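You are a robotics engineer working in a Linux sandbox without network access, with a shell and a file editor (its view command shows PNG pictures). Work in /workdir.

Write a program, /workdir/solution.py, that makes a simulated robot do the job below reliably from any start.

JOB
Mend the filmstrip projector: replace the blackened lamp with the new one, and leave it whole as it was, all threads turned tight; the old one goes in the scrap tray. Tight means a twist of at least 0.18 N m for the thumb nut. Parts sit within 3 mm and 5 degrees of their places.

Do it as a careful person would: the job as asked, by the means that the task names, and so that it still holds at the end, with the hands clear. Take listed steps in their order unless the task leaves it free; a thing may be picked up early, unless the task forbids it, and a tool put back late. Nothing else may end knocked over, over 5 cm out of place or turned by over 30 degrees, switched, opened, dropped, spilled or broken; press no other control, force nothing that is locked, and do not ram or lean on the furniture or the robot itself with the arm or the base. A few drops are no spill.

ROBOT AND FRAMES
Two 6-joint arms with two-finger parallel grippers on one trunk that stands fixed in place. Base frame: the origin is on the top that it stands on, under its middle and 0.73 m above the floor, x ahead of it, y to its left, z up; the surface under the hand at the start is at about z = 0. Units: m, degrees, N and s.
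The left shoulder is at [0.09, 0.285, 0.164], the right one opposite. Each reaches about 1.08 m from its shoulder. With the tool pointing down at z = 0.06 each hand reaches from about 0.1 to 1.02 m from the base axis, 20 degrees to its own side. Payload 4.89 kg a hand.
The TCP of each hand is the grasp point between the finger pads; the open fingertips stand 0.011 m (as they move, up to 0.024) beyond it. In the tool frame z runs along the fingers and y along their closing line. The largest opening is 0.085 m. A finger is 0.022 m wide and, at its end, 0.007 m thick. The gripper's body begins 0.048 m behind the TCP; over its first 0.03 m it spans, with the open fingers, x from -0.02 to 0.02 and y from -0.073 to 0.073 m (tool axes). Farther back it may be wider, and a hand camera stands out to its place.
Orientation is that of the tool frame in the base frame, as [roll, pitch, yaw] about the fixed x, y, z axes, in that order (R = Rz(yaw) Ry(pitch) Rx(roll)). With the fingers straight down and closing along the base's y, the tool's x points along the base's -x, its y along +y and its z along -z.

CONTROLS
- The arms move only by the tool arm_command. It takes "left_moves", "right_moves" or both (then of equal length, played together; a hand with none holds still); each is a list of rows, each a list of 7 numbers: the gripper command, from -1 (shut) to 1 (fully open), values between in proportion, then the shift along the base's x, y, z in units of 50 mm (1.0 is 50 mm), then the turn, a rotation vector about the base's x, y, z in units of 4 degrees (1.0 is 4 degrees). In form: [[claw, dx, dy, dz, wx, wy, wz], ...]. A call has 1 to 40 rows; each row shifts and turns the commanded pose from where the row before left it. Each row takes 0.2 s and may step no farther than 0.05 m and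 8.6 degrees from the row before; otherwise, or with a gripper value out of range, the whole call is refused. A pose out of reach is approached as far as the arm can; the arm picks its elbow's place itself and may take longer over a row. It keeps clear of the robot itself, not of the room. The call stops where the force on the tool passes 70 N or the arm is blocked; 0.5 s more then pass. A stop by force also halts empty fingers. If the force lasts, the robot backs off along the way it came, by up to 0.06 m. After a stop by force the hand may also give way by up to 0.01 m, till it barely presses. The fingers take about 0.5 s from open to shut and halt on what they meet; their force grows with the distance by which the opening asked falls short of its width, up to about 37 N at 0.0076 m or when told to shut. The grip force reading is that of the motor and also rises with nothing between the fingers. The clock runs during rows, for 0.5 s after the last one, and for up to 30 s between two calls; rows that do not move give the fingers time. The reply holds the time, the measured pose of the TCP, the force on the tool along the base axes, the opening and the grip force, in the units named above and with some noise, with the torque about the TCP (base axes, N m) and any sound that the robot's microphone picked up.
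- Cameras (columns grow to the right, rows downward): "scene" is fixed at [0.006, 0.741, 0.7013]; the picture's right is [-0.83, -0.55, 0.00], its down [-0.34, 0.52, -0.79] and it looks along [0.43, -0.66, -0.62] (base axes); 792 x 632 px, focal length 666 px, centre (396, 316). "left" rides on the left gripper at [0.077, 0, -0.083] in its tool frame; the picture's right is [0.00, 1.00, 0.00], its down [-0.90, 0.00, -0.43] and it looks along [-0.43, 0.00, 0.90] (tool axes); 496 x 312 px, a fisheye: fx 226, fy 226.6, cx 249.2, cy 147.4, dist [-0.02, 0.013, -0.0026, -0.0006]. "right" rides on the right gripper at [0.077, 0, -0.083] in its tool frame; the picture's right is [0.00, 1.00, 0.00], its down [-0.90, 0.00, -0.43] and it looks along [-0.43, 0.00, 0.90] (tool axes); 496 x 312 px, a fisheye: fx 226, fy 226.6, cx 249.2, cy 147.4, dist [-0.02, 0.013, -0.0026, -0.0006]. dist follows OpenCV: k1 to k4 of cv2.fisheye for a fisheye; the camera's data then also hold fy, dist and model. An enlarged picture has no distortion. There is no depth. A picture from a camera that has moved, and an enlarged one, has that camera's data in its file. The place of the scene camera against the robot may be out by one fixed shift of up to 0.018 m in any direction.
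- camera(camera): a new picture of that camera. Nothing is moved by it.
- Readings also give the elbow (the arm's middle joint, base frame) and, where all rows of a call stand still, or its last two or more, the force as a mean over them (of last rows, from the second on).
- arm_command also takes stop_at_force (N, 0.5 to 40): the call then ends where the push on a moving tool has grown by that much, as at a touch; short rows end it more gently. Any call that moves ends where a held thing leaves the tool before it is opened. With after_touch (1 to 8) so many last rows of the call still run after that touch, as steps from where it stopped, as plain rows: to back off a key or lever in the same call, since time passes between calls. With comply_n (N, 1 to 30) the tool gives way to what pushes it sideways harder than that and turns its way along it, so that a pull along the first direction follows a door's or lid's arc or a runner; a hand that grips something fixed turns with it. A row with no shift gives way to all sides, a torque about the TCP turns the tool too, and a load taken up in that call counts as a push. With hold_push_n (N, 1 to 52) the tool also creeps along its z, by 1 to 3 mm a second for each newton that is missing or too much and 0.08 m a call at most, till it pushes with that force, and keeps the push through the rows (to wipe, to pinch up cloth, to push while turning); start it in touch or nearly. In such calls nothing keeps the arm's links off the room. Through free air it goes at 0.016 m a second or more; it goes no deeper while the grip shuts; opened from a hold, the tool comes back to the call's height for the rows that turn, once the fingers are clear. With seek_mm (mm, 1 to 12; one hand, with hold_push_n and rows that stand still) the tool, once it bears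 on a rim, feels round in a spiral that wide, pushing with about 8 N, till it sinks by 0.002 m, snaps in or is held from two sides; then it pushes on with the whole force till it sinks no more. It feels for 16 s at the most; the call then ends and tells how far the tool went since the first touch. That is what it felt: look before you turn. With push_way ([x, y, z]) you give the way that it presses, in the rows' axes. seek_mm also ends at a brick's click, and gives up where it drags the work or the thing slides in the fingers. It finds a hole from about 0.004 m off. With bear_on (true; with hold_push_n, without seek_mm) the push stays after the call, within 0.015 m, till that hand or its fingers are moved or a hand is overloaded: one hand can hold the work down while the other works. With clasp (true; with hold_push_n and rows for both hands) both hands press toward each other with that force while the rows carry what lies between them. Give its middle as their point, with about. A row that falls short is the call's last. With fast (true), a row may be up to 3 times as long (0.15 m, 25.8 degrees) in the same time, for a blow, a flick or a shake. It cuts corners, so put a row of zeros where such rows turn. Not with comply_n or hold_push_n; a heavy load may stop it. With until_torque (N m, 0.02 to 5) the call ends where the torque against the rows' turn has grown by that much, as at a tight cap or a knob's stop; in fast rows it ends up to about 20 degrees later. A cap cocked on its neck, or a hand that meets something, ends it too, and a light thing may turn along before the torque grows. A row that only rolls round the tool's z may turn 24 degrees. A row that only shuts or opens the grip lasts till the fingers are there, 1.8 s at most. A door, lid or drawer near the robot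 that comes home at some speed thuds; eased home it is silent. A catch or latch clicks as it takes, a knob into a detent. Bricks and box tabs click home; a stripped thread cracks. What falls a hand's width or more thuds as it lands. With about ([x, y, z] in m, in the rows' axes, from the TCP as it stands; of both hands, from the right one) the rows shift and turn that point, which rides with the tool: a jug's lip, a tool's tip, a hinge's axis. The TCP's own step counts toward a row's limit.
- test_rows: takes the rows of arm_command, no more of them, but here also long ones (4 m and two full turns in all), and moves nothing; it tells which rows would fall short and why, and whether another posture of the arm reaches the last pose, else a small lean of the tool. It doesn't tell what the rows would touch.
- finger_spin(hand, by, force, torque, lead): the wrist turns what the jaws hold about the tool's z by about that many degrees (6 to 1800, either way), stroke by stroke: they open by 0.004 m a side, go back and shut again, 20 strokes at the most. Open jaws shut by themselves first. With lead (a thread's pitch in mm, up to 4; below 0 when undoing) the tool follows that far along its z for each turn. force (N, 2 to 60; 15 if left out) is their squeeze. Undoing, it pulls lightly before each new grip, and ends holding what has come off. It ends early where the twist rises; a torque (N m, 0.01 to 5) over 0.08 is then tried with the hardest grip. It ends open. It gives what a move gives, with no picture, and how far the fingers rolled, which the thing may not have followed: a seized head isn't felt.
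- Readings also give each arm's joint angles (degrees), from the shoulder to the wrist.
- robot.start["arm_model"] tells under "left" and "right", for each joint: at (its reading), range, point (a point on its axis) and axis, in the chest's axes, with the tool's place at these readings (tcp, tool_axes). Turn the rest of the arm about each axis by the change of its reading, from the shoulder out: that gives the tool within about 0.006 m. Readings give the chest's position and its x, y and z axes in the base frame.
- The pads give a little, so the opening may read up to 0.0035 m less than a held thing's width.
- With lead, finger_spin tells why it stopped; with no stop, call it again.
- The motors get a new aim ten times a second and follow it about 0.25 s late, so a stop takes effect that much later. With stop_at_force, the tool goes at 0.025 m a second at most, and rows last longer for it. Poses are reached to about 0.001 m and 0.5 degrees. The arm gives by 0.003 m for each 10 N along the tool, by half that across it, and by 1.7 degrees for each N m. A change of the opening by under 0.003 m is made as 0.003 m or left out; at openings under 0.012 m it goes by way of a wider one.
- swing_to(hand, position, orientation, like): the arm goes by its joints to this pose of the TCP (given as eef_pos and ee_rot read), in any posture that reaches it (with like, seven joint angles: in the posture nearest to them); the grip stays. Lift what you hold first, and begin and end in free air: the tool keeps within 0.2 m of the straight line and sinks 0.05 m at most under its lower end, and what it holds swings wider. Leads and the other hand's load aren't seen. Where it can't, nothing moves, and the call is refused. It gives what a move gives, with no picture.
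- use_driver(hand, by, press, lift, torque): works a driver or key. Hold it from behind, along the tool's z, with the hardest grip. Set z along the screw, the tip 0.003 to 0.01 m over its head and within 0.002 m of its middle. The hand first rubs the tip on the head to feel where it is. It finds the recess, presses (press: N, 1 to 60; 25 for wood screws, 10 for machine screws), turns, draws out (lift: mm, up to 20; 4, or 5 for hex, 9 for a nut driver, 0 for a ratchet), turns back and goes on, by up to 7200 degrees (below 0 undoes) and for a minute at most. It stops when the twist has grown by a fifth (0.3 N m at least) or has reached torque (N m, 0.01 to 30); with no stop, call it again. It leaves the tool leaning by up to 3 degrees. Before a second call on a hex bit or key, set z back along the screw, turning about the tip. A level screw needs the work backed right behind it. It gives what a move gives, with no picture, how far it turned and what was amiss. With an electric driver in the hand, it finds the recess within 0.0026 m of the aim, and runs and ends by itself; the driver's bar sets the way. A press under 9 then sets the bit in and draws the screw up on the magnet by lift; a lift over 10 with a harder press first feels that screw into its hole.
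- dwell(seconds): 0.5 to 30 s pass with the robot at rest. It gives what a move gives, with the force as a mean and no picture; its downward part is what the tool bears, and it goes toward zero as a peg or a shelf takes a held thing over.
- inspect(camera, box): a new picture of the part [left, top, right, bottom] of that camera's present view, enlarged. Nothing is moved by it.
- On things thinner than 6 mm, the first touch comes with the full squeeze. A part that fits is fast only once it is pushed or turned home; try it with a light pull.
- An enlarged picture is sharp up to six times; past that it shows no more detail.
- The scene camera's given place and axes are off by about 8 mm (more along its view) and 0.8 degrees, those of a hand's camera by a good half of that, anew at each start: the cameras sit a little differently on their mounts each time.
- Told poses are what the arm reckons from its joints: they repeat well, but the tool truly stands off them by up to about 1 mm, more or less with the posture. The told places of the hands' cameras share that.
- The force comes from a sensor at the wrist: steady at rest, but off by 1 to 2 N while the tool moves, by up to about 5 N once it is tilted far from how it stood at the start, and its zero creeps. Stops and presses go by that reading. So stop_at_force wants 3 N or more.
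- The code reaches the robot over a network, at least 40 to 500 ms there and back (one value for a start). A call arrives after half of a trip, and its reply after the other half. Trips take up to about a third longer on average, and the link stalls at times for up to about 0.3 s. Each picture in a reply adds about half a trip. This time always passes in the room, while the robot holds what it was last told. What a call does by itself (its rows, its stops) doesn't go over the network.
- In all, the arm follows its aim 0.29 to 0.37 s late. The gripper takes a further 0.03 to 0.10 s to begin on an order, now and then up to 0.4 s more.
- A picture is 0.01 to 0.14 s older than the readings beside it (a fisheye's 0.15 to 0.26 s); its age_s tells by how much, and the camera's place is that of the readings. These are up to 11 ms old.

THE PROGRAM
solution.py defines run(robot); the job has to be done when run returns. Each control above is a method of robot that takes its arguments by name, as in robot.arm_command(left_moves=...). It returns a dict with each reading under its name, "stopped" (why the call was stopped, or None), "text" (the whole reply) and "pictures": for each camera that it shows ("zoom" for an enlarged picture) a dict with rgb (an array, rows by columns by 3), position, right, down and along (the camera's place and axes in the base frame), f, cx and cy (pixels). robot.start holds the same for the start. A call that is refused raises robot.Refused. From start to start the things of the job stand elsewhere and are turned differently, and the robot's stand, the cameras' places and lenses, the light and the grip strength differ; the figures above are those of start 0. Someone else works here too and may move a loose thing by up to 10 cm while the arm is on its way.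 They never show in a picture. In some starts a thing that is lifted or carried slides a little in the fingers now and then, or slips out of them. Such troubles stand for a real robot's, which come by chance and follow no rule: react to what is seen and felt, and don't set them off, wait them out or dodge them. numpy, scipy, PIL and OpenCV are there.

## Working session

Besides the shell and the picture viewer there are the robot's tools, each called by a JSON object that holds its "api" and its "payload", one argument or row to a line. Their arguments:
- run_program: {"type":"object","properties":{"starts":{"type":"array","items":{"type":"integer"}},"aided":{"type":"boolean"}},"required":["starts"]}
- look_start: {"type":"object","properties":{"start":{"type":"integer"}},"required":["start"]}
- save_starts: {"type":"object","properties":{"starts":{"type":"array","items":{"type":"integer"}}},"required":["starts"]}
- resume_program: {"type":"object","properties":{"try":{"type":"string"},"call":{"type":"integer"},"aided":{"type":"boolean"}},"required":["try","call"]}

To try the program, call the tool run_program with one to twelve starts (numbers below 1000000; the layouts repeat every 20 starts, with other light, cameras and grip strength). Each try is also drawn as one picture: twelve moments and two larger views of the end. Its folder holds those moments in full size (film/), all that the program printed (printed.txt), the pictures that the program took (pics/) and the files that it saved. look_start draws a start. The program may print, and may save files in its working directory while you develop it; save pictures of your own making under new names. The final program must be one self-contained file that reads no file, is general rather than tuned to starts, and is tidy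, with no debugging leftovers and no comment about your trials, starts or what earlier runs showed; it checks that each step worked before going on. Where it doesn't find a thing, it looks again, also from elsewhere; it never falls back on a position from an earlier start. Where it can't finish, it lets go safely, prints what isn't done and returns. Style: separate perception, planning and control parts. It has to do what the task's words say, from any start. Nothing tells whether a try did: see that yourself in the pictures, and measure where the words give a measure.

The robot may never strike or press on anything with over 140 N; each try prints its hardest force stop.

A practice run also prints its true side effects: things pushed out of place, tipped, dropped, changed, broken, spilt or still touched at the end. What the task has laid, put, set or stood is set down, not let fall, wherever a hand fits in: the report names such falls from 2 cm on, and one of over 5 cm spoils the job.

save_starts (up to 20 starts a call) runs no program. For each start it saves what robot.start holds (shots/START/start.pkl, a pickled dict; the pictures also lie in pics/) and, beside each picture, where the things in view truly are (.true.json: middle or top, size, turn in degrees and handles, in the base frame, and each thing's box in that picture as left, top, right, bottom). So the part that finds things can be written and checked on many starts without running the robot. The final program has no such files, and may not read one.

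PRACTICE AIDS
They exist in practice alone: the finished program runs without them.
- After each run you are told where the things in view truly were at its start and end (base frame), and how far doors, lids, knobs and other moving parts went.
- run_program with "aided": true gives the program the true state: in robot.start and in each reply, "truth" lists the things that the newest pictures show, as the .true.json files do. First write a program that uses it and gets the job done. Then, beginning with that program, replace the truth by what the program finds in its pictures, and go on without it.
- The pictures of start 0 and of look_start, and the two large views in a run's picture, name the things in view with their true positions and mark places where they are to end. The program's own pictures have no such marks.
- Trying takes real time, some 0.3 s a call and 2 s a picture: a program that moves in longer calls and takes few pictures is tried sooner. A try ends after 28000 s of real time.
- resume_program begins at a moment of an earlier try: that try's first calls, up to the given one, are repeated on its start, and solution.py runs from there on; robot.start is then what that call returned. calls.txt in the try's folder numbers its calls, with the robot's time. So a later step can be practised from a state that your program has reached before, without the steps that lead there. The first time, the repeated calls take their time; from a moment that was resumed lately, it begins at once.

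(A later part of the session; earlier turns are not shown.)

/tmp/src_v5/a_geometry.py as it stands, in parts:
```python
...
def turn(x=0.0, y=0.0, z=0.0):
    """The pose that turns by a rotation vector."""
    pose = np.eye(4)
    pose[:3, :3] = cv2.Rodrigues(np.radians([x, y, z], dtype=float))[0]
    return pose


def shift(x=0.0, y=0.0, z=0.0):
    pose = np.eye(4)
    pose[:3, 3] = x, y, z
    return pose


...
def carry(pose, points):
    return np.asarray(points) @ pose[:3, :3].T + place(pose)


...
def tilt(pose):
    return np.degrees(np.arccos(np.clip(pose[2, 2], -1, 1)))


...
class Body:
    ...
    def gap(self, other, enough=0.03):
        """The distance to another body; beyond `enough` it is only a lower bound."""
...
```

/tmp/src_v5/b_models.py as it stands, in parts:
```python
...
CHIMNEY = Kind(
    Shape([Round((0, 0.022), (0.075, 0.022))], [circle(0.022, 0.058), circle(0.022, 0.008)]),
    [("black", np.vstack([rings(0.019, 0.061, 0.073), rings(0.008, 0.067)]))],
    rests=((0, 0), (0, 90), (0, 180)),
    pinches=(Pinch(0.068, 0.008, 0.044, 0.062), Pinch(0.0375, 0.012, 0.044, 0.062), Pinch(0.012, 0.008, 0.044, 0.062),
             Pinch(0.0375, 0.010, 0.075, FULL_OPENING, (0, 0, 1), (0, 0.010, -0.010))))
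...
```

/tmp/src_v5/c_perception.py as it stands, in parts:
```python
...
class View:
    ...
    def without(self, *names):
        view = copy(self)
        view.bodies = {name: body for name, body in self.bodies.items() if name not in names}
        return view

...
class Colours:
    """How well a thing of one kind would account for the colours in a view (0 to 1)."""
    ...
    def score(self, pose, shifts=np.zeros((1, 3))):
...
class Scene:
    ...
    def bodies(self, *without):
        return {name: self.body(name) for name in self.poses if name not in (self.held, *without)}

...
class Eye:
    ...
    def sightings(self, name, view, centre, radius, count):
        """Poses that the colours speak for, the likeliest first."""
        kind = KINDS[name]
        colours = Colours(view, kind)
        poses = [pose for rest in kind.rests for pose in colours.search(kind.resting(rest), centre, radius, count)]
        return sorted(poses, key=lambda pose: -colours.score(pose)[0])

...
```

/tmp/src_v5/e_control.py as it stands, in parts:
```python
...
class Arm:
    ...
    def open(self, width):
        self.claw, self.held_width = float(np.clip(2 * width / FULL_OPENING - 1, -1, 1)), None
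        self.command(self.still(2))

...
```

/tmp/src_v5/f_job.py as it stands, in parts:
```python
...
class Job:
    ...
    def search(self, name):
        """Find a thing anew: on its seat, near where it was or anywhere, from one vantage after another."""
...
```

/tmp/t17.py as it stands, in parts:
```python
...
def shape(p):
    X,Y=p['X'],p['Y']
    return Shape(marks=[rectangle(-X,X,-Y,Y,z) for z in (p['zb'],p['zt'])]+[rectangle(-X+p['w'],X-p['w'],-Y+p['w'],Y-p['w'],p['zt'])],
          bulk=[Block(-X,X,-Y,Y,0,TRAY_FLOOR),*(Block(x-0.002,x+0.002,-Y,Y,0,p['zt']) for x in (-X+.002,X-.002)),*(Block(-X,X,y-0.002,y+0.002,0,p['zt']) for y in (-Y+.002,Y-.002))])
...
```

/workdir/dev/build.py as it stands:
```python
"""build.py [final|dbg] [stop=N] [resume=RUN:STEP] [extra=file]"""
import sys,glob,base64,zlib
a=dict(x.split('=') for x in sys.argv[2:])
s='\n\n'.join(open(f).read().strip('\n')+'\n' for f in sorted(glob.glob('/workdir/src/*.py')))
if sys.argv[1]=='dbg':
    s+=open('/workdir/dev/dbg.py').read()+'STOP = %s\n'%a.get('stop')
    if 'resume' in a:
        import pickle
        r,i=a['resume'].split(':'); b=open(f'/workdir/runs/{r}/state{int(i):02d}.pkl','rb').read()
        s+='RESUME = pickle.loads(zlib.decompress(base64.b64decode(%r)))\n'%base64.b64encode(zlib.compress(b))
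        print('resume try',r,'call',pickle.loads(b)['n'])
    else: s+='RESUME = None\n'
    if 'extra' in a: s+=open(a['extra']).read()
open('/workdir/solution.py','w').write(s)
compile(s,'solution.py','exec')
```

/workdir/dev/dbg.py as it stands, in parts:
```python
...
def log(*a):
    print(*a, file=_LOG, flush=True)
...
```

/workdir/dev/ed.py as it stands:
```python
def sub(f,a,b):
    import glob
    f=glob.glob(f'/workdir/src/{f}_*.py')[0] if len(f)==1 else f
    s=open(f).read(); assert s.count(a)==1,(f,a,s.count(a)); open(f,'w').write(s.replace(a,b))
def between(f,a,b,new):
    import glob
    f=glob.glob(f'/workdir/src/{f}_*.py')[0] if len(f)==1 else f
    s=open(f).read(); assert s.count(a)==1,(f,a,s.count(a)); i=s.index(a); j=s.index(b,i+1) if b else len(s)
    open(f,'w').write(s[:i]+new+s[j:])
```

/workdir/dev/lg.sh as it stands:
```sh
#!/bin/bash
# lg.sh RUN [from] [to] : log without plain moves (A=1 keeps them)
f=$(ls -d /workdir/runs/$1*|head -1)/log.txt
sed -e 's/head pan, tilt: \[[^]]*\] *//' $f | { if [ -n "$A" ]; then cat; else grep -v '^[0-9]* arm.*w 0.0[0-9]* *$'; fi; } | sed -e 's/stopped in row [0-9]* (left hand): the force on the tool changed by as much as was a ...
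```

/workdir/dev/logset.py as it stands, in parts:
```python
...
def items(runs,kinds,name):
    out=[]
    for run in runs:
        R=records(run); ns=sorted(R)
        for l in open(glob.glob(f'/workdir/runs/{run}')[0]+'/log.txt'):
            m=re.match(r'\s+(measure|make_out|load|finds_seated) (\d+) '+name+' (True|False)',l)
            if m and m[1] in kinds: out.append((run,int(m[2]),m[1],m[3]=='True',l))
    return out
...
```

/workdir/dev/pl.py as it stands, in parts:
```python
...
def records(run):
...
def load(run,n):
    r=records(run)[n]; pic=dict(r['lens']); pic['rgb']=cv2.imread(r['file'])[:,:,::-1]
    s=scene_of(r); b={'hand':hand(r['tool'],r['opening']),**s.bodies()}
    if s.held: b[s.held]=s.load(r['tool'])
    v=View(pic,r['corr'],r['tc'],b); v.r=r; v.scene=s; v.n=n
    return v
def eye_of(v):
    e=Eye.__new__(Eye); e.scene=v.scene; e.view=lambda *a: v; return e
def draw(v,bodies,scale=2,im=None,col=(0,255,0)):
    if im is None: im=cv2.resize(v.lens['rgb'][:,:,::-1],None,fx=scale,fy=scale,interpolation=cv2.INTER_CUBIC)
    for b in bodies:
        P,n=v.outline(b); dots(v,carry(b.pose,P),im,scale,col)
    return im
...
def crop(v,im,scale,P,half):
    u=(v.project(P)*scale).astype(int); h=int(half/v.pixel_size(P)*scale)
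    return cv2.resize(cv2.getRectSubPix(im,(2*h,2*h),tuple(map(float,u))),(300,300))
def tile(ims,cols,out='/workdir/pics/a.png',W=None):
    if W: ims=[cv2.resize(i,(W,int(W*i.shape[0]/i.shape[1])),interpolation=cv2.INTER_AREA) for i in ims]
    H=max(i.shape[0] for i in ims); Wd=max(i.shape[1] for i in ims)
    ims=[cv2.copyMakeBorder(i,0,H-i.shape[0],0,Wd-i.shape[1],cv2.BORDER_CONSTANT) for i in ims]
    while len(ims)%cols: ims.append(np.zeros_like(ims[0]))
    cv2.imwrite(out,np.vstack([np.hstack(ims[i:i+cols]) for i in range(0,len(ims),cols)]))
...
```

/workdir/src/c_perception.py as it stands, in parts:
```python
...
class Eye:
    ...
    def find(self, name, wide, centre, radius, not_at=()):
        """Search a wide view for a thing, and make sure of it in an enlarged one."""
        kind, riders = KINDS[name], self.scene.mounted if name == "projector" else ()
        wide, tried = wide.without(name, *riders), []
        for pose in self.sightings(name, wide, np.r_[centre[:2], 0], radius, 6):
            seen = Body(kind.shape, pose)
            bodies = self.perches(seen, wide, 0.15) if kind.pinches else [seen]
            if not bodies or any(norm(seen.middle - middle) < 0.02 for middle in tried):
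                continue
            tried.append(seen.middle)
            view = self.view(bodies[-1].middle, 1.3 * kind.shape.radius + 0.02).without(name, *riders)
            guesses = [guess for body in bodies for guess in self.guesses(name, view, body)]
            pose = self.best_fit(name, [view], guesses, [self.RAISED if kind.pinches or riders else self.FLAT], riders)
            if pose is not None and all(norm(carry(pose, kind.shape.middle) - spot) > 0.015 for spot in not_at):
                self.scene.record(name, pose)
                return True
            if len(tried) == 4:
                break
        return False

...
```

View /workdir/runs/030_start100/film.png

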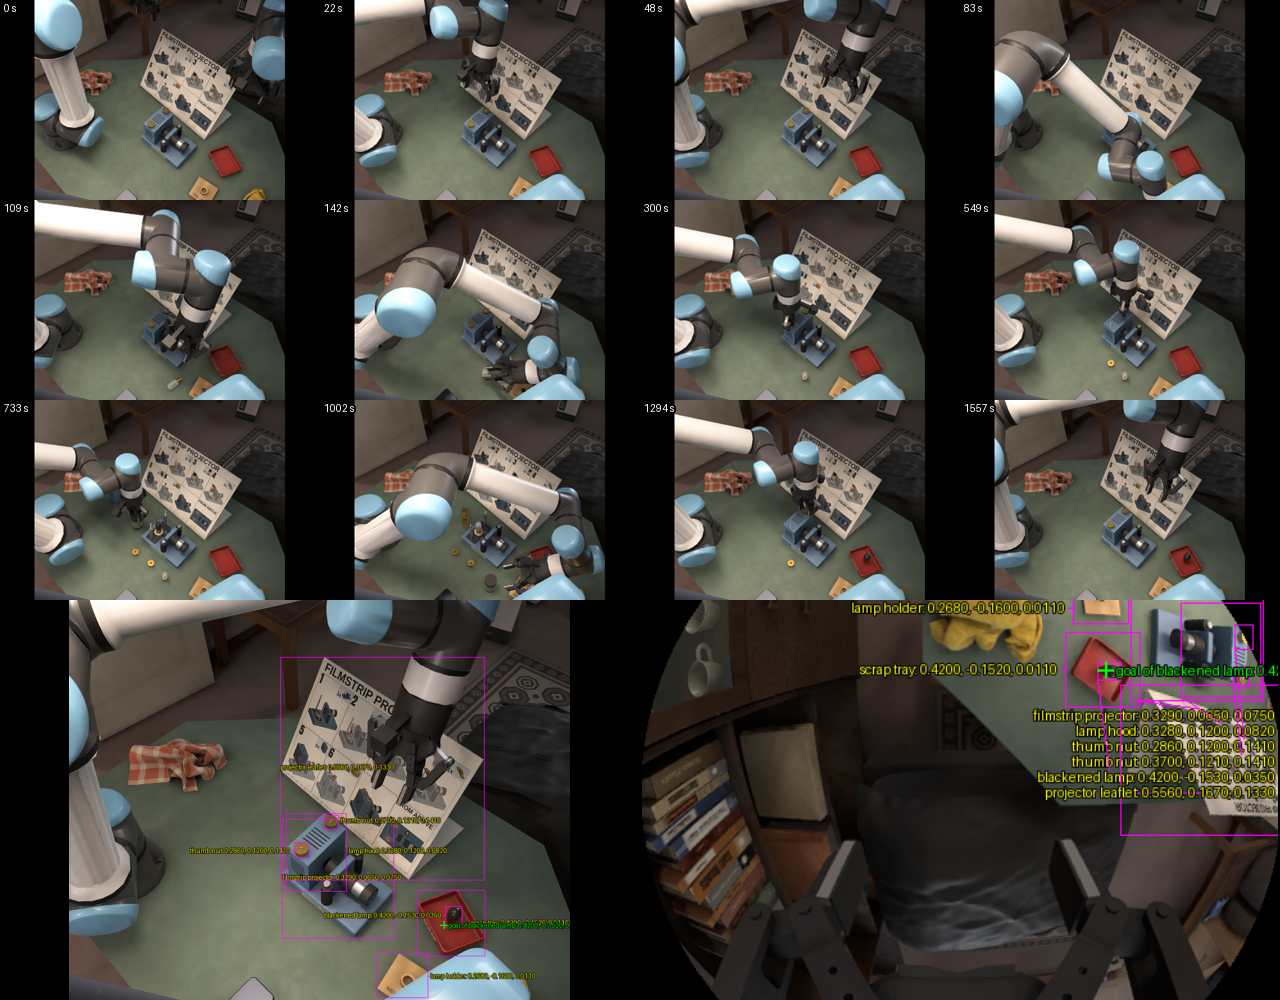

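```bash
cd /workdir && cat > /tmp/t24.py <<'EOF'
exec(open('/workdir/dev/pl.py').read())
run='030_start100'; R=records(run)
ns=[n for n in R if 346<n<392 and 'dist' in R[n]['lens']]; print(ns)
T=shift(.2852,.2483,.0223)@turn(z=86.2)@turn(y=90)@shift(z=-.0375)
ims=[]
for n in ns:
    v=load(run,n).without('chimney'); C=Colours(v,CHIMNEY); e=eye_of(v)
    S=e.sightings('chimney',v,np.array([.3166,.1768,0]),.14,6)
    print(n,'true score %.2f'%C.score(T)[0],[(*(carry(p,CHIMNEY.shape.middle)*1000).round().astype(int).tolist(),round(tilt(p)),round(float(C.score(p)[0]),2)) for p in S[:7]])
    im=draw(v,[Body(CHIMNEY.shape,T)]); m=cv2.resize(cv2.cvtColor((C.maps[0]*255).astype(np.uint8),cv2.COLOR_GRAY2BGR),None,fx=2,fy=2)
    c=carry(T,CHIMNEY.shape.middle); ims+=[crop(v,im,2,c,.12),crop(v,m,2,c,.12)]
tile(ims,4)
EOF
python /tmp/t24.py
```

```text
[351, 354, 365, 376, 387]
351 true score 0.24 [(267, 129, 22, 90, 0.92), (333, 117, 22, 90, 0.91), (315, 61, 22, 90, 0.91), (383, 130, 22, 90, 0.9), (276, 89, 22, 90, 0.86), (359, 124, 37, 180, 0.85), (269, 298, 22, 90, 0.84)]
354 true score 0.00 [(279, 150, 22, 90, 0.92), (275, 109, 22, 90, 0.91), (318, 37, 22, 90, 0.89), (325, 130, 22, 90, 0.88), (337, 83, 22, 90, 0.87), (279, 289, 22, 90, 0.85), (309, 126, 37, 180, 0.77)]
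365 true score 0.25 [(266, 130, 22, 90, 0.92), (385, 130, 22, 90, 0.91), (333, 116, 22, 90, 0.91), (339, 61, 22, 90, 0.91), (277, 90, 22, 90, 0.86), (303, 40, 22, 90, 0.85), (359, 126, 37, 180, 0.84)]
376 true score 0.20 [(319, 39, 22, 90, 0.89), (403, 70, 22, 90, 0.85), (262, 310, 22, 90, 0.84), (349, 79, 22, 90, 0.84), (383, 150, 22, 90, 0.83), (301, 83, 22, 90, 0.82), (356, 144, 37, 180, 0.78)]
387 true score 0.00 [(268, 110, 22, 90, 0.93), (338, 124, 22, 90, 0.91), (384, 126, 22, 90, 0.9), (277, 148, 22, 90, 0.88), (280, 288, 22, 90, 0.88), (360, 114, 37, 180, 0.87), (306, 36, 22, 90, 0.86)]
```

View /workdir/pics/a.png

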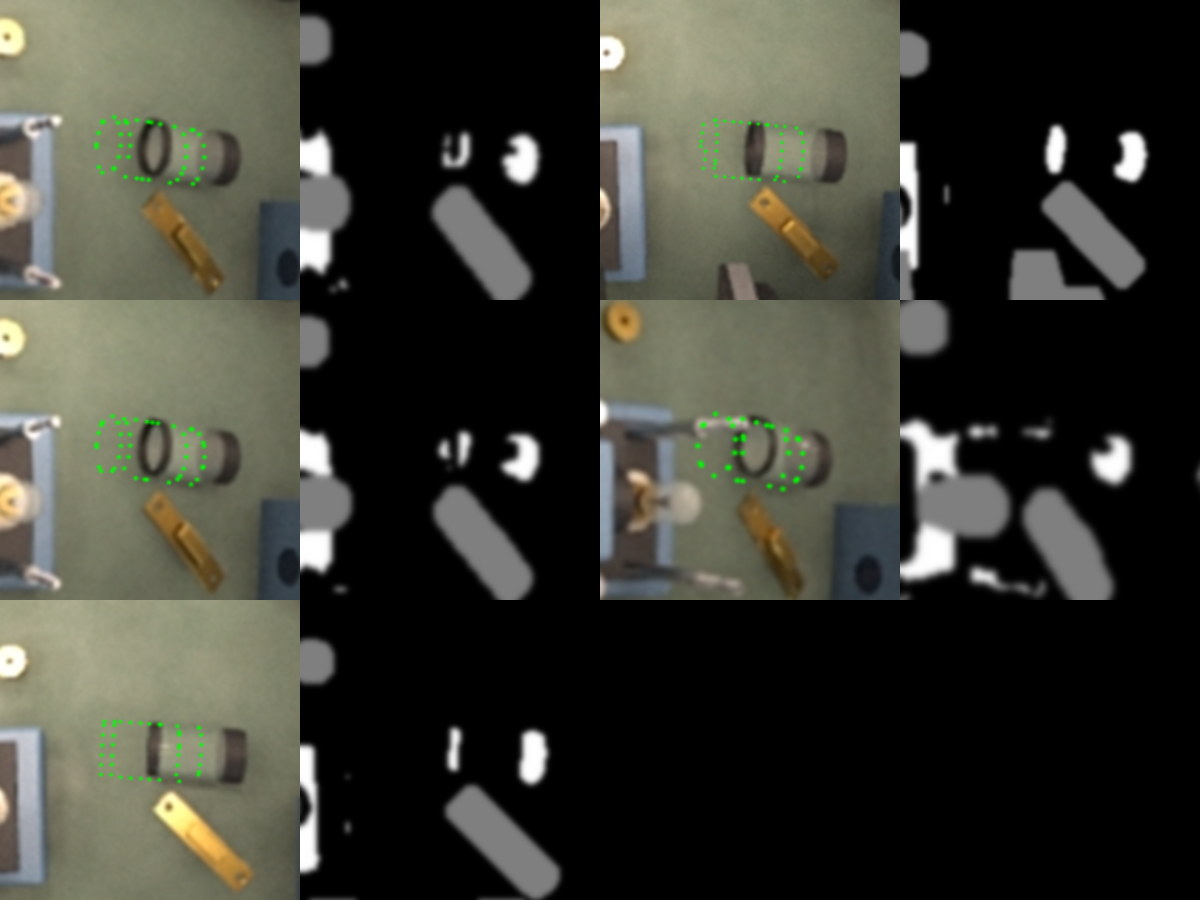

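```bash
cd /workdir && W=150 dev/lg.sh 030_start108 | sed -n '/== 14/,/== 15/p' | grep -v 'test\| f[0-9]' | cut -c1-150 | head -40; echo; W=150 dev/lg.sh 030_start103 | sed -n '/== 15/,/== 16/p' | grep -v 'test\| f[0-9]' | cut -c1-150 | head -16; echo;  W=150 dev/lg.sh 030_start110 | grep -B3 -A10 'FAIL' | cut -c1-150; grep -h slow runs/030*/log.txt | sort -k3 -n -r | head -5
```

```text
== 14 fit the hood after call 377 cpu 34
   measure 383 hood True sup 0.89 (384.2 408.6 0.4) yaw 0.1 tilt 0.2 moved [0.1 0.2 0.1]  0.1s
   load 388 hood True sup 0.78 moved [-0.1 -0.3 -0.1] [ 0.  -0.3  0.2]  0.1s
390 arm 985.7 l [0.3448,0.2634,0.1347] [179.8,-0.2,-179.7] F [-0.5,0.0,0.3] w 0.0  stopped in row 12 (left hand): the held thing left the tool; 
!! FAIL Dropped the part slipped out of the fingers ['install','offer','travel','_dfollow','follow','command']
   find hood True [(399,0,0.89)] ('(339.2 303.4 0.4) yaw 1.3 tilt 0.0','') 0.2s
   make_out 402 hood True [(0,0.9),(0,0.9),(0,0.89),(0,0.9)] ('(339.2 303.6 0.2) yaw 1.3 tilt 0.1','') 0.2s
   make_out 405 hood True [(0,0.88),(0,0.88),(0,0.88),(0,0.88)] ('(339.3 303.4 0.1) yaw 1.2 tilt 0.2','') 0.3s
   measure 411 hood True sup 0.90 (339.2 303.8 0.2) yaw 1.3 tilt 0.1 moved [-0.2  0.4  0.2]  0.1s
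415 arm 1024.9 l [0.3394,0.3035,0.1354] [179.9,0.1,-179.0] F [-0.4,0.0,-0.3] w 0.004  stopped in row 6 (left hand): the held thing left the tool; 
!! FAIL Dropped the part slipped out of the fingers ['install','take_upright','take','lift','move','_dfollow','follow','command']
   find hood True [(424,0,0.93)] ('(341.6 300.8 -0.2) yaw 0.8 tilt 0.2','') 0.2s
   make_out 427 hood True [(0,0.9),(0,0.9),(0,0.9),(0,0.9)] ('(341.3 300.9 0.6) yaw 0.9 tilt 0.2','') 0.2s
   make_out 430 hood True [(0,0.88),(0,0.88),(0,0.88),(0,0.88)] ('(341.3 300.8 0.5) yaw 0.8 tilt 0.1','') 0.3s
   measure 436 hood True sup 0.90 (341.4 301.0 0.5) yaw 0.9 tilt 0.1 moved [ 0.1  0.2 -0.1]  0.1s
   load 441 hood True sup 0.81 moved [ 0.1 -0.2  0.3] [-0.1 -0.1  0.3]  0.1s
   measure 445 projector True sup 0.61 (330.5 119.5 0.2) yaw 0.2 tilt 0.2 moved [-0.2  0.   0.1]  0.3s
   load 446 hood True sup 0.79 moved [ 0. -0.  0.] [-0.1  0.   0.1]  0.1s
   measure 449 projector True sup 0.62 (330.5 119.5 0.2) yaw 0.3 tilt 0.2 moved [-0. -0. -0.]  0.4s
   load 450 hood True sup 0.77 moved [-0.1  0.   0. ] [ 0. -0. -0.]  0.1s
   measure 457 hood True sup 0.87 (330.5 119.8 30.2) yaw 0.6 tilt 0.2 moved [ 0.1  0.3 -0. ]  0.1s
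== 15 screw the second nut tight after call 457 cpu 38

== 15 screw the second nut tight after call 421 cpu 38
   measure 427 second nut True sup 0.63 (143.7 136.2 0.0) yaw 26.7 tilt 0.1 moved [-0.1 -0.1 -0. ]  0.1s
431 arm 926.6 l [0.1446,0.1361,0.0562] [179.8,0.1,-179.9] F [-0.3,-0.3,0.1] w 0.0  stopped in row 6 (left hand): the held thing left the tool; 
!! FAIL Dropped the part slipped out of the fingers ['fasten','start_nut','take_upright','take','lift','move','_dfollow','follow','command']
   find second nut True [(440,0,0.69),(440,180,0.43),(440,90,0.15)] ('(140.3 139.3 0.3) yaw 0.0 tilt 0.0','') 0.2s
   make_out 443 second nut True [(0,0.73),(0,0.74),(0,0.73),(0,0.74),(90,0.14),(88,0.11),(180,0.42),(180,0.43)] ('(140.1 139.4 -0.1) yaw -0.0 tilt 0.0
   make_out 446 second nut True [(0,0.7),(0,0.71),(90,0.11),(88,0.1),(180,0.41),(180,0.41),(0,0.71),(0,0.71)] ('(140.3 139.4 -0.4) yaw 2.2 tilt 0.0','
   measure 452 second nut True sup 0.60 (140.6 139.3 -0.4) yaw -0.0 tilt 0.0 moved [ 0.3 -0.2  0. ]  0.2s
   load 457 second nut True sup 0.62 moved [-0.2  0.3 -0.5] [-0.   0.2  0. ]  0.1s
   measure 461 projector True sup 0.74 (329.1 120.7 -0.4) yaw -0.1 tilt 0.1 moved [-0.1 -0.1 -0. ]  0.4s
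   load 462 second nut True sup 0.65 moved [-0.1 -0.   0.1] [-0.  -0.1  0. ]  0.1s
   measure 465 projector True sup 0.69 (329.2 120.8 -0.3) yaw -0.1 tilt 0.0 moved [0.1 0.1 0.1]  0.7s
   load 466 second nut True sup 0.67 moved [-0.  0. -0.] [-0.  -0.1  0. ]  0.1s
471 fin 1043.3 l [0.3717,0.1203,0.162] [-179.6,-0.7,-0.4] F [-0.6,-0.8,0.5] w 0.0391 {'by': 1800,'force': 30,'lead': np.float64(1.0),'torque': 0.27} f
   measure 472 second nut True sup 0.65 (371.5 120.8 137.0) yaw -0.2 tilt 0.4 moved [-0.5 -0.1  1.9]  0.0s
474 fin 1107.4 l [0.3716,0.1204,0.1606] [-179.2,-0.1,-0.3] F [-0.2,-0.9,0.8] w 0.0391 {'by': 1800,'force': 30,'lead': np.float64(1.0),'torque': 0.27} 

   measure 96 first nut True sup 0.64 (287.8 120.2 138.7) yaw -0.2 tilt 0.0 moved [-0.3  0.1 -0. ]  0.0s
102 fin 347.1 l [0.2875,0.1207,0.1716] [-179.7,0.2,-60.1] F [-0.5,0.4,-0.7] w 0.0267 {'by': -1800,'force': 30,'lead': np.float64(-1.0)} fingers rolled
104 arm 349.8 l [0.2871,0.121,0.1854] [-179.7,0.2,-60.1] F [-0.1,0.0,-0.3] w 0.0  stopped in row 4 (left hand): the held thing left the tool; 
!! FAIL Dropped the part slipped out of the fingers ['remove','unscrew','lift','move','_dfollow','follow','command']
   measure 112 projector True sup 0.55 (329.6 120.5 0.1) yaw 0.1 tilt 0.1 moved [-0.5  0.1  0.1]  0.4s
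   finds_seated 113 first nut True [(0,0.28),(0,0.74),(0,0.74),(0,0.74),(0,0.74),(0,0.29)] ('(287.6 120.4 140.4) yaw 0.1 tilt 0.1','') 0.1s
   measure 119 projector True sup 0.51 (329.5 120.2 0.1) yaw 0.0 tilt 0.1 moved [-0.1 -0.3  0. ]  0.3s
   measure 120 first nut True sup 0.64 (287.6 120.3 140.4) yaw 1.6 tilt 0.1 moved [ 0.2  0.1 -0. ]  0.2s
122 arm 377.3 l [0.2879,0.1202,0.1671] [179.8,0.2,-180.0] F [-0.2,0.2,0.3] w 0.0449 f6
123 fin 444.8 l [0.287,0.1199,0.1684] [180.0,0.1,-170.1] F [-0.2,0.0,0.5] w 0.0403 {'by': -1800,'force': 30,'lead': np.float64(-1.0)} fingers rolled: 
   measure 124 first nut True sup 0.60 (287.1 120.1 140.6) yaw 1.6 tilt 0.1 moved [-0.6 -0.2 -1. ]  0.0s
130 fin 516.9 l [0.2872,0.1197,0.1688] [179.8,0.1,-61.3] F [-0.4,0.5,-0.1] w 0.0396 {'by': -1800,'force': 30,'lead': np.float64(-1.0)} fingers rolled:
   measure 131 first nut True sup 0.67 (287.4 120.2 140.6) yaw 1.6 tilt 0.1 moved [ 0.3  0.1 -1.3]  0.0s
   load 139 first nut True sup 0.62 moved [-0.3  0.1  0.9] [ 0.  -0.1 -0. ]  0.1s
   slow set_down 2.7s
   slow grip 1.8s
   slow set_down 1.7s
   slow set_down 1.5s
   slow grip 1.5s
```

```bash
cd /workdir && cat > dev/tight.py <<'EOF'
import glob,re,sys
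for d in sorted(glob.glob(f'/workdir/runs/{sys.argv[1]}*')):
    L=open(d+'/log.txt').read().split('\n'); out=[]; cur=[]
    for l in L:
        if ' fin ' in l and "'torque'" in l:
            cur.append(int(re.search(r'fingers rolled: (-?\d+)',l).group(1)))
            if 'rose to the torque' in l: out.append('%d=%s'%(sum(cur),cur)); cur=[]
    z=[re.search(r'(\w+ \w*) True sup [\d.]+ \([\d.-]+ [\d.-]+ ([\d.-]+)\)',l) for l in L if 'measure' in l]
    last={m.group(1):m.group(2) for m in z if m}
    print(d.split('_')[-1],*out,{k.split()[-2 if 'nut' in k or 'lamp' in k else -1][:5]:v for k,v in last.items() if any(w in k for w in ('nut','new lamp','bar'))})
EOF
python dev/tight.py 030; grep -h ' fin ' runs/030_start105/log.txt | tail -3 | cut -c1-420; cat runs/030_start105/printed.txt; ls runs/030_start105 | grep -v 'jpg\|pkl'
```

```text
start100 2161=[1080, 900, 181] 2166=[1080, 900, 186] {'new': '42.0', 'first': '134.0', 'secon': '134.0', 'clamp': '111.4'}
start101 2161=[1080, 900, 181] 2167=[1080, 900, 187] {'new': '42.1', 'first': '133.9', 'secon': '134.0', 'clamp': '111.5'}
start102 2218=[1080, 900, 238] 2131=[1080, 900, 151] {'new': '42.3', 'first': '134.1', 'secon': '134.1', 'clamp': '111.5'}
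start103 2161=[1080, 900, 181] 2161=[1080, 900, 181] {'new': '41.7', 'first': '133.7', 'secon': '133.7', 'clamp': '111.2'}
start104 2161=[1080, 900, 181] 2161=[1080, 900, 181] {'new': '41.8', 'first': '133.8', 'secon': '133.8', 'clamp': '111.2'}
start105 2161=[1080, 900, 181] 2182=[1080, 900, 202] {'new': '42.4', 'first': '134.3', 'secon': '134.4', 'clamp': '111.7'}
start106 2161=[1080, 900, 181] 2161=[1080, 900, 181] {'new': '42.4', 'first': '134.3', 'secon': '134.1', 'clamp': '111.6'}
start107 2161=[1080, 900, 181] 2167=[1080, 900, 187] {'new': '41.9', 'first': '133.9', 'secon': '133.9', 'clamp': '111.4'}
start108 2161=[1080, 900, 181] 2183=[1080, 900, 203] {'new': '42.2', 'first': '134.2', 'secon': '134.4', 'clamp': '111.7'}
start109 2183=[1080, 900, 203] 2162=[1080, 900, 182] {'new': '41.7', 'first': '133.8', 'secon': '134.0', 'clamp': '111.2'}
start110 2161=[1080, 900, 181] 2179=[1080, 900, 199] {'new': '42.1', 'first': '134.0', 'secon': '134.1', 'clamp': '111.4'}
start111 2161=[1080, 900, 181] 2183=[1080, 900, 203] {'new': '41.7', 'first': '133.6', 'secon': '133.7', 'clamp': '111.1'}
448 fin 1219.1 l [0.2881, 0.12, 0.1641] [-179.7, -0.1, 0.6] F [-0.1, 0.2, 0.1] w 0.0409 {'by': 1800, 'force': 30, 'lead': np.float64(1.0), 'torque': 0.27} fingers rolled: 1080.0 strokes: 7
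451 fin 1283.1 l [0.287, 0.1198, 0.1617] [-179.6, 0.2, 0.4] F [0.0, 0.0, 0.2] w 0.0409 {'by': 1800, 'force': 30, 'lead': np.float64(1.0), 'torque': 0.27} fingers rolled: 900.0 strokes: 6
454 fin 1318.3 l [0.2867, 0.1204, 0.1622] [179.9, 0.3, 146.5] F [0.2, 0.2, -0.1] w 0.0403 {'by': 1800, 'force': 30, 'lead': np.float64(1.0), 'torque': 0.27} fingers rolled: 202.0 strokes: 4 stopped: the twist at the wrist rose to the torque asked for
The lamp is replaced and the projector is whole again.
calls.txt
film
film.png
log.txt
pics
printed.txt
solution.py
```

```bash
cd /workdir && python dev/tight.py 028 | cut -c1-80; grep -h ' fin ' runs/030_start104/log.txt | grep torque | cut -c1-420; grep -n 'fin \|nut True' runs/028_start2/log.txt | tail -22 | sed -e "s/{'by.*}//" | cut -c1-220
```

```text
start10 {'new': '42.3', 'first': '0.1', 'secon': '0.0', 'clamp': '111.6'}
start14 {'new': '42.0', 'first': '-0.0', 'secon': '0.0', 'clamp': '111.6'}
start15 2161=[1080, 900, 181] 2181=[1080, 900, 201] {'new': '41.9', 'first': '13
start16 2180=[1080, 900, 200] 2161=[1080, 900, 181] {'new': '42.3', 'first': '13
start17 {'new': '41.7', 'first': '0.0', 'secon': '0.0', 'clamp': '111.3'}
start18 {'new': '-0.0', 'first': '-0.0', 'secon': '0.0', 'clamp': '111.4'}
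start2 2182=[1080, 900, 202] 2161=[1080, 900, 181] {'new': '42.0', 'first': '133
start3 {'new': '41.9', 'first': '0.1', 'secon': '0.0', 'clamp': '111.4'}
start5 2161=[1080, 900, 181] 2342=[1080, 900, 362] {'new': '42.1', 'first': '134
start6 {'new': '42.2', 'first': '0.0', 'secon': '0.0', 'clamp': '111.4'}
start7 2162=[1080, 900, 182] 2161=[1080, 900, 181] {'new': '42.5', 'first': '134
start8 2167=[1080, 900, 187] 2162=[1080, 900, 182] {'new': '42.3', 'first': '134
456 fin 1039.9 l [0.37, 0.1212, 0.162] [179.6, -0.7, 1.4] F [-0.1, -0.4, 0.5] w 0.0403 {'by': 1800, 'force': 30, 'lead': np.float64(1.0), 'torque': 0.27} fingers rolled: 1080.0 strokes: 7
459 fin 1105.3 l [0.3703, 0.1211, 0.1615] [179.9, -0.6, 1.9] F [-0.5, -0.3, 1.2] w 0.0401 {'by': 1800, 'force': 30, 'lead': np.float64(1.0), 'torque': 0.27} fingers rolled: 900.0 strokes: 6
462 fin 1140.6 l [0.3708, 0.1213, 0.1612] [-179.9, -0.3, 174.5] F [0.0, 0.0, 0.2] w 0.0391 {'by': 1800, 'force': 30, 'lead': np.float64(1.0), 'torque': 0.27} fingers rolled: 181.0 strokes: 4 stopped: the twist at the wrist rose to the torque asked for
491 fin 1241.0 l [0.2869, 0.1199, 0.1611] [-179.2, 0.1, 1.4] F [-0.2, -0.6, 1.0] w 0.0403 {'by': 1800, 'force': 30, 'lead': np.float64(1.0), 'torque': 0.27} fingers rolled: 1080.0 strokes: 7
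494 fin 1306.9 l [0.2863, 0.1198, 0.161] [-179.7, -0.1, 2.0] F [-0.1, -1.0, 0.4] w 0.0403 {'by': 1800, 'force': 30, 'lead': np.float64(1.0), 'torque': 0.27} fingers rolled: 900.0 strokes: 6
497 fin 1343.4 l [0.2864, 0.1201, 0.1617] [-179.9, 0.1, 166.9] F [0.1, -0.3, 1.0] w 0.0396 {'by': 1800, 'force': 30, 'lead': np.float64(1.0), 'torque': 0.27} fingers rolled: 181.0 strokes: 4 stopped: the twist at the wrist rose to the torque asked for
344:   load 416 first nut True sup 0.62 moved [ 0.1  0.  -0.1] [-0. -0.  0.] ERR [ 0.4 -0.5  0.4] true yaw 30.0 tilt 0 0.1s
348:   load 420 first nut True sup 0.60 moved [ 0. -0. -0.] [-0.  -0.3 -0. ] ERR [ 0.2 -0.4 -0.2] true yaw 30.0 tilt 0 0.1s
353:425 fin 1006.3 l [0.2878, 0.1194, 0.1648] [-179.7, 0.9, -0.6] F [0.1, 0.3, 0.1] w 0.0407  fingers rolled: 1080.0 strokes: 7
354:   measure 426 first nut True sup 0.66 (288.0 120.1 137.6) yaw 0.0 tilt 0.1 moved [ 0.2  0.6 -0.4] ERR [0.9 0.1 0.6] true yaw 30.0 tilt 0 0.0s
356:428 fin 1070.7 l [0.2868, 0.1198, 0.1615] [179.5, -0.4, -0.5] F [0.0, -0.2, 0.2] w 0.0407  fingers rolled: 900.0 strokes: 6
357:   measure 429 first nut True sup 0.61 (287.9 119.8 135.0) yaw 0.0 tilt 0.1 moved [-0.1 -0.2  0.3] ERR [ 0.9 -0.1  1. ] true yaw -150.0 tilt 0 0.0s
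359:431 fin 1106.2 l [0.2873, 0.1197, 0.1611] [-179.8, -0.1, 141.6] F [0.1, -0.5, 0.5] w 0.0403  fingers rolled: 202.0 strokes: 4 stopped: the twist at the wrist rose to the torque asked for
360:   measure 432 first nut True sup 0.56 (286.7 120.0 134.5) yaw 0.0 tilt 0.1 moved [-1.2  0.1  0.2] ERR [-0.3 -0.   0.5] true yaw 8.0 tilt 0 0.1s
363:   measure 435 first nut True sup 0.53 (287.1 119.8 133.7) yaw -0.8 tilt 0.3 moved [-0.8 -0.1  0. ] ERR [ 0.  -0.2 -0.3] true yaw 8.0 tilt 0 0.1s
368:   measure 441 second nut True sup 0.63 (376.7 208.6 0.1) yaw -99.9 tilt 0.1 moved [0.1 0.1 0. ] ERR [ 0.7 -0.4  0.1] true yaw 176.0 tilt 0 0.1s
373:   load 446 second nut True sup 0.60 moved [-0.7 -0.1 -0.2] [-0.  -0.7  0. ] ERR [0.6 0.2 0.5] true yaw 175.0 tilt 0 0.1s
376:   load 451 second nut True sup 0.56 moved [-0.   0.   0.1] [-0.   0.1 -0. ] ERR [ 0.4 -0.4  0.6] true yaw -95.0 tilt 1 0.1s
380:   load 455 second nut True sup 0.60 moved [-0. -0. -0.] [-0.  -0.2 -0. ] ERR [ 0.2 -0.2  0.2] true yaw -95.0 tilt 0 0.1s
385:460 fin 1206.7 l [0.3717, 0.1199, 0.1609] [-179.2, 0.3, 0.2] F [0.3, -0.1, -0.1] w 0.0399  fingers rolled: 1080.0 strokes: 7
386:   measure 461 second nut True sup 0.65 (371.7 120.6 137.5) yaw 0.0 tilt 0.3 moved [0.5 0.5 3.4] ERR [ 0.7 -0.4  0.5] true yaw -100.0 tilt 0 0.0s
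388:463 fin 1270.4 l [0.3708, 0.12, 0.1609] [-179.3, -0.3, 0.1] F [0.1, -0.1, -0.2] w 0.0403  fingers rolled: 900.0 strokes: 6
389:   measure 464 second nut True sup 0.62 (372.1 120.4 135.3) yaw 0.0 tilt 0.3 moved [ 0.4 -0.1  1.2] ERR [ 1.1 -0.5  1.3] true yaw 77.0 tilt 0 0.1s
391:466 fin 1305.5 l [0.3711, 0.1201, 0.1618] [-179.9, -0.4, 173.6] F [0.0, -0.5, 0.0] w 0.0391  fingers rolled: 181.0 strokes: 4 stopped: the twist at the wrist rose to the torque asked for
392:   measure 467 second nut True sup 0.56 (370.9 120.4 134.7) yaw 0.0 tilt 0.3 moved [-1.2 -0.  -0.3] ERR [-0.1 -0.6  0.7] true yaw -112.0 tilt 0 0.1s
395:   measure 470 second nut True sup 0.58 (371.4 120.6 134.0) yaw 1.2 tilt 0.2 moved [0.6 0.3 0. ] ERR [ 0.3 -0.4 -0. ] true yaw -112.0 tilt 0 0.2s
403:   measure 479 first nut True sup 0.59 (287.1 119.9 133.7) yaw 1.2 tilt 0.2 moved [0.9 0.2 0. ] ERR [ 0.1 -0.1 -0.3] true yaw 8.0 tilt 0 0.1s
404:   measure 480 second nut True sup 0.61 (371.6 120.3 134.0) yaw 2.5 tilt 0.2 moved [-0.  -0.1  0. ] ERR [ 0.6 -0.7 -0. ] true yaw -112.0 tilt 0 0.1s
```

```bash
cd /workdir && cat > /tmp/e1.py <<'EOF'
exec(open('dev/ed.py').read())
sub('c','''        wide, tried = wide.without(name, *riders), []
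        for pose in self.sightings(name, wide, np.r_[centre[:2], 0], radius, 6):
            seen = Body(kind.shape, pose)
''','''        wide, tried = wide.without(name, *riders), []
        sightings = [Body(kind.shape, pose) for pose in self.sightings(name, wide, np.r_[centre[:2], 0], radius, 10)]
        if kind.pinches:  # the projector's own parts have the same colours, so what shows against it comes last
            sightings.sort(key=lambda seen: seen.gap(wide.bodies["projector"]) < -0.005)
        for seen in sightings:
''')
sub('c','if len(tried) == 4:','if len(tried) == 6:')
EOF
python /tmp/e1.py; for r in 101 102 103 104 106 108; do grep -h -A3 'could not be seen\|False sup' runs/030_start$r/log.txt | grep 'False sup\|find' | sed -e 's/\[(.*)\]//' | cut -c1-110; done; grep -h 'second nut True' runs/030_start103/log.txt | cut -c1-90 | sed -n 4,8p;  grep -h 'new lamp True' runs/030_start103/log.txt | grep measure| cut -c1-90
```

```text
   measure 336 chimney False sup 0.03 (301.0 221.0 0.1) yaw -3.0 tilt 0.0 moved [4.2 4.9 0. ]  0.1s
   measure 336 clamp bar False sup 0.03 (360.1 295.4 0.1) yaw 45.4 tilt 0.2 moved [-0.5 -0.7 -0. ]  0.1s
   measure 198 second nut True sup 0.68 (371.3 120.9 140.3) yaw -0.3 tilt 0.0 moved [-0.1 
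   load 206 second nut True sup 0.67 moved [-0.8  0.4  1.1] [0. 0. 0.]  0.1s
   load 211 second nut True sup 0.65 moved [-0.1 -0.   0.1] [0.  0.1 0. ]  0.1s
   measure 216 second nut True sup 0.63 (143.8 136.3 0.0) yaw 27.2 tilt 0.1 moved [-0.4  0
   measure 427 second nut True sup 0.63 (143.7 136.2 0.0) yaw 26.7 tilt 0.1 moved [-0.1 -0
   measure 61 new lamp True sup 0.69 (267.6 -100.9 12.5) yaw -123.8 tilt 90.0 moved [0.2 0
   measure 106 new lamp True sup 0.61 (247.2 -64.3 12.4) yaw -169.0 tilt 90.0 moved [ 0.7 
   measure 138 new lamp True sup 0.77 (207.6 16.5 -0.0) yaw -79.6 tilt 0.2 moved [-0.2  0.
   measure 311 new lamp True sup 0.67 (207.4 15.9 -0.1) yaw -78.3 tilt 0.2 moved [-0.2 -0.
   measure 340 new lamp True sup 0.69 (329.8 120.7 41.7) yaw -1.9 tilt 0.1 moved [0.5 0.1 
```

```bash
cd /workdir && cat > dev/plan2.py <<'EOF'
PLAN = {12: {6:.07, 9:.08, 13:.22}, 13: {7:.10, 8:.17, 11:.25}, 14: {5:.15, 10:.06, 12:.16}, 15: {8:.12, 9:.20, 14:.30},
        16: {7:.30, 10:.35, 15:.16}, 17: {4:.10, 9:.14, 13:.28}, 18: {8:.08, 11:.15, 16:.22}, 19: {5:.05, 10:.15, 12:.20},
        0: {6:.17, 10:.25, 13:.15}, 3: {7:.24, 11:.35, 15:.10}, 5: {5:.09, 12:.10, 14:.38}, 8: {4:.2, 11:.30, 13:.25}}
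EOF
python dev/build.py dbg extra=dev/plan2.py
```

```text
(no output)
```

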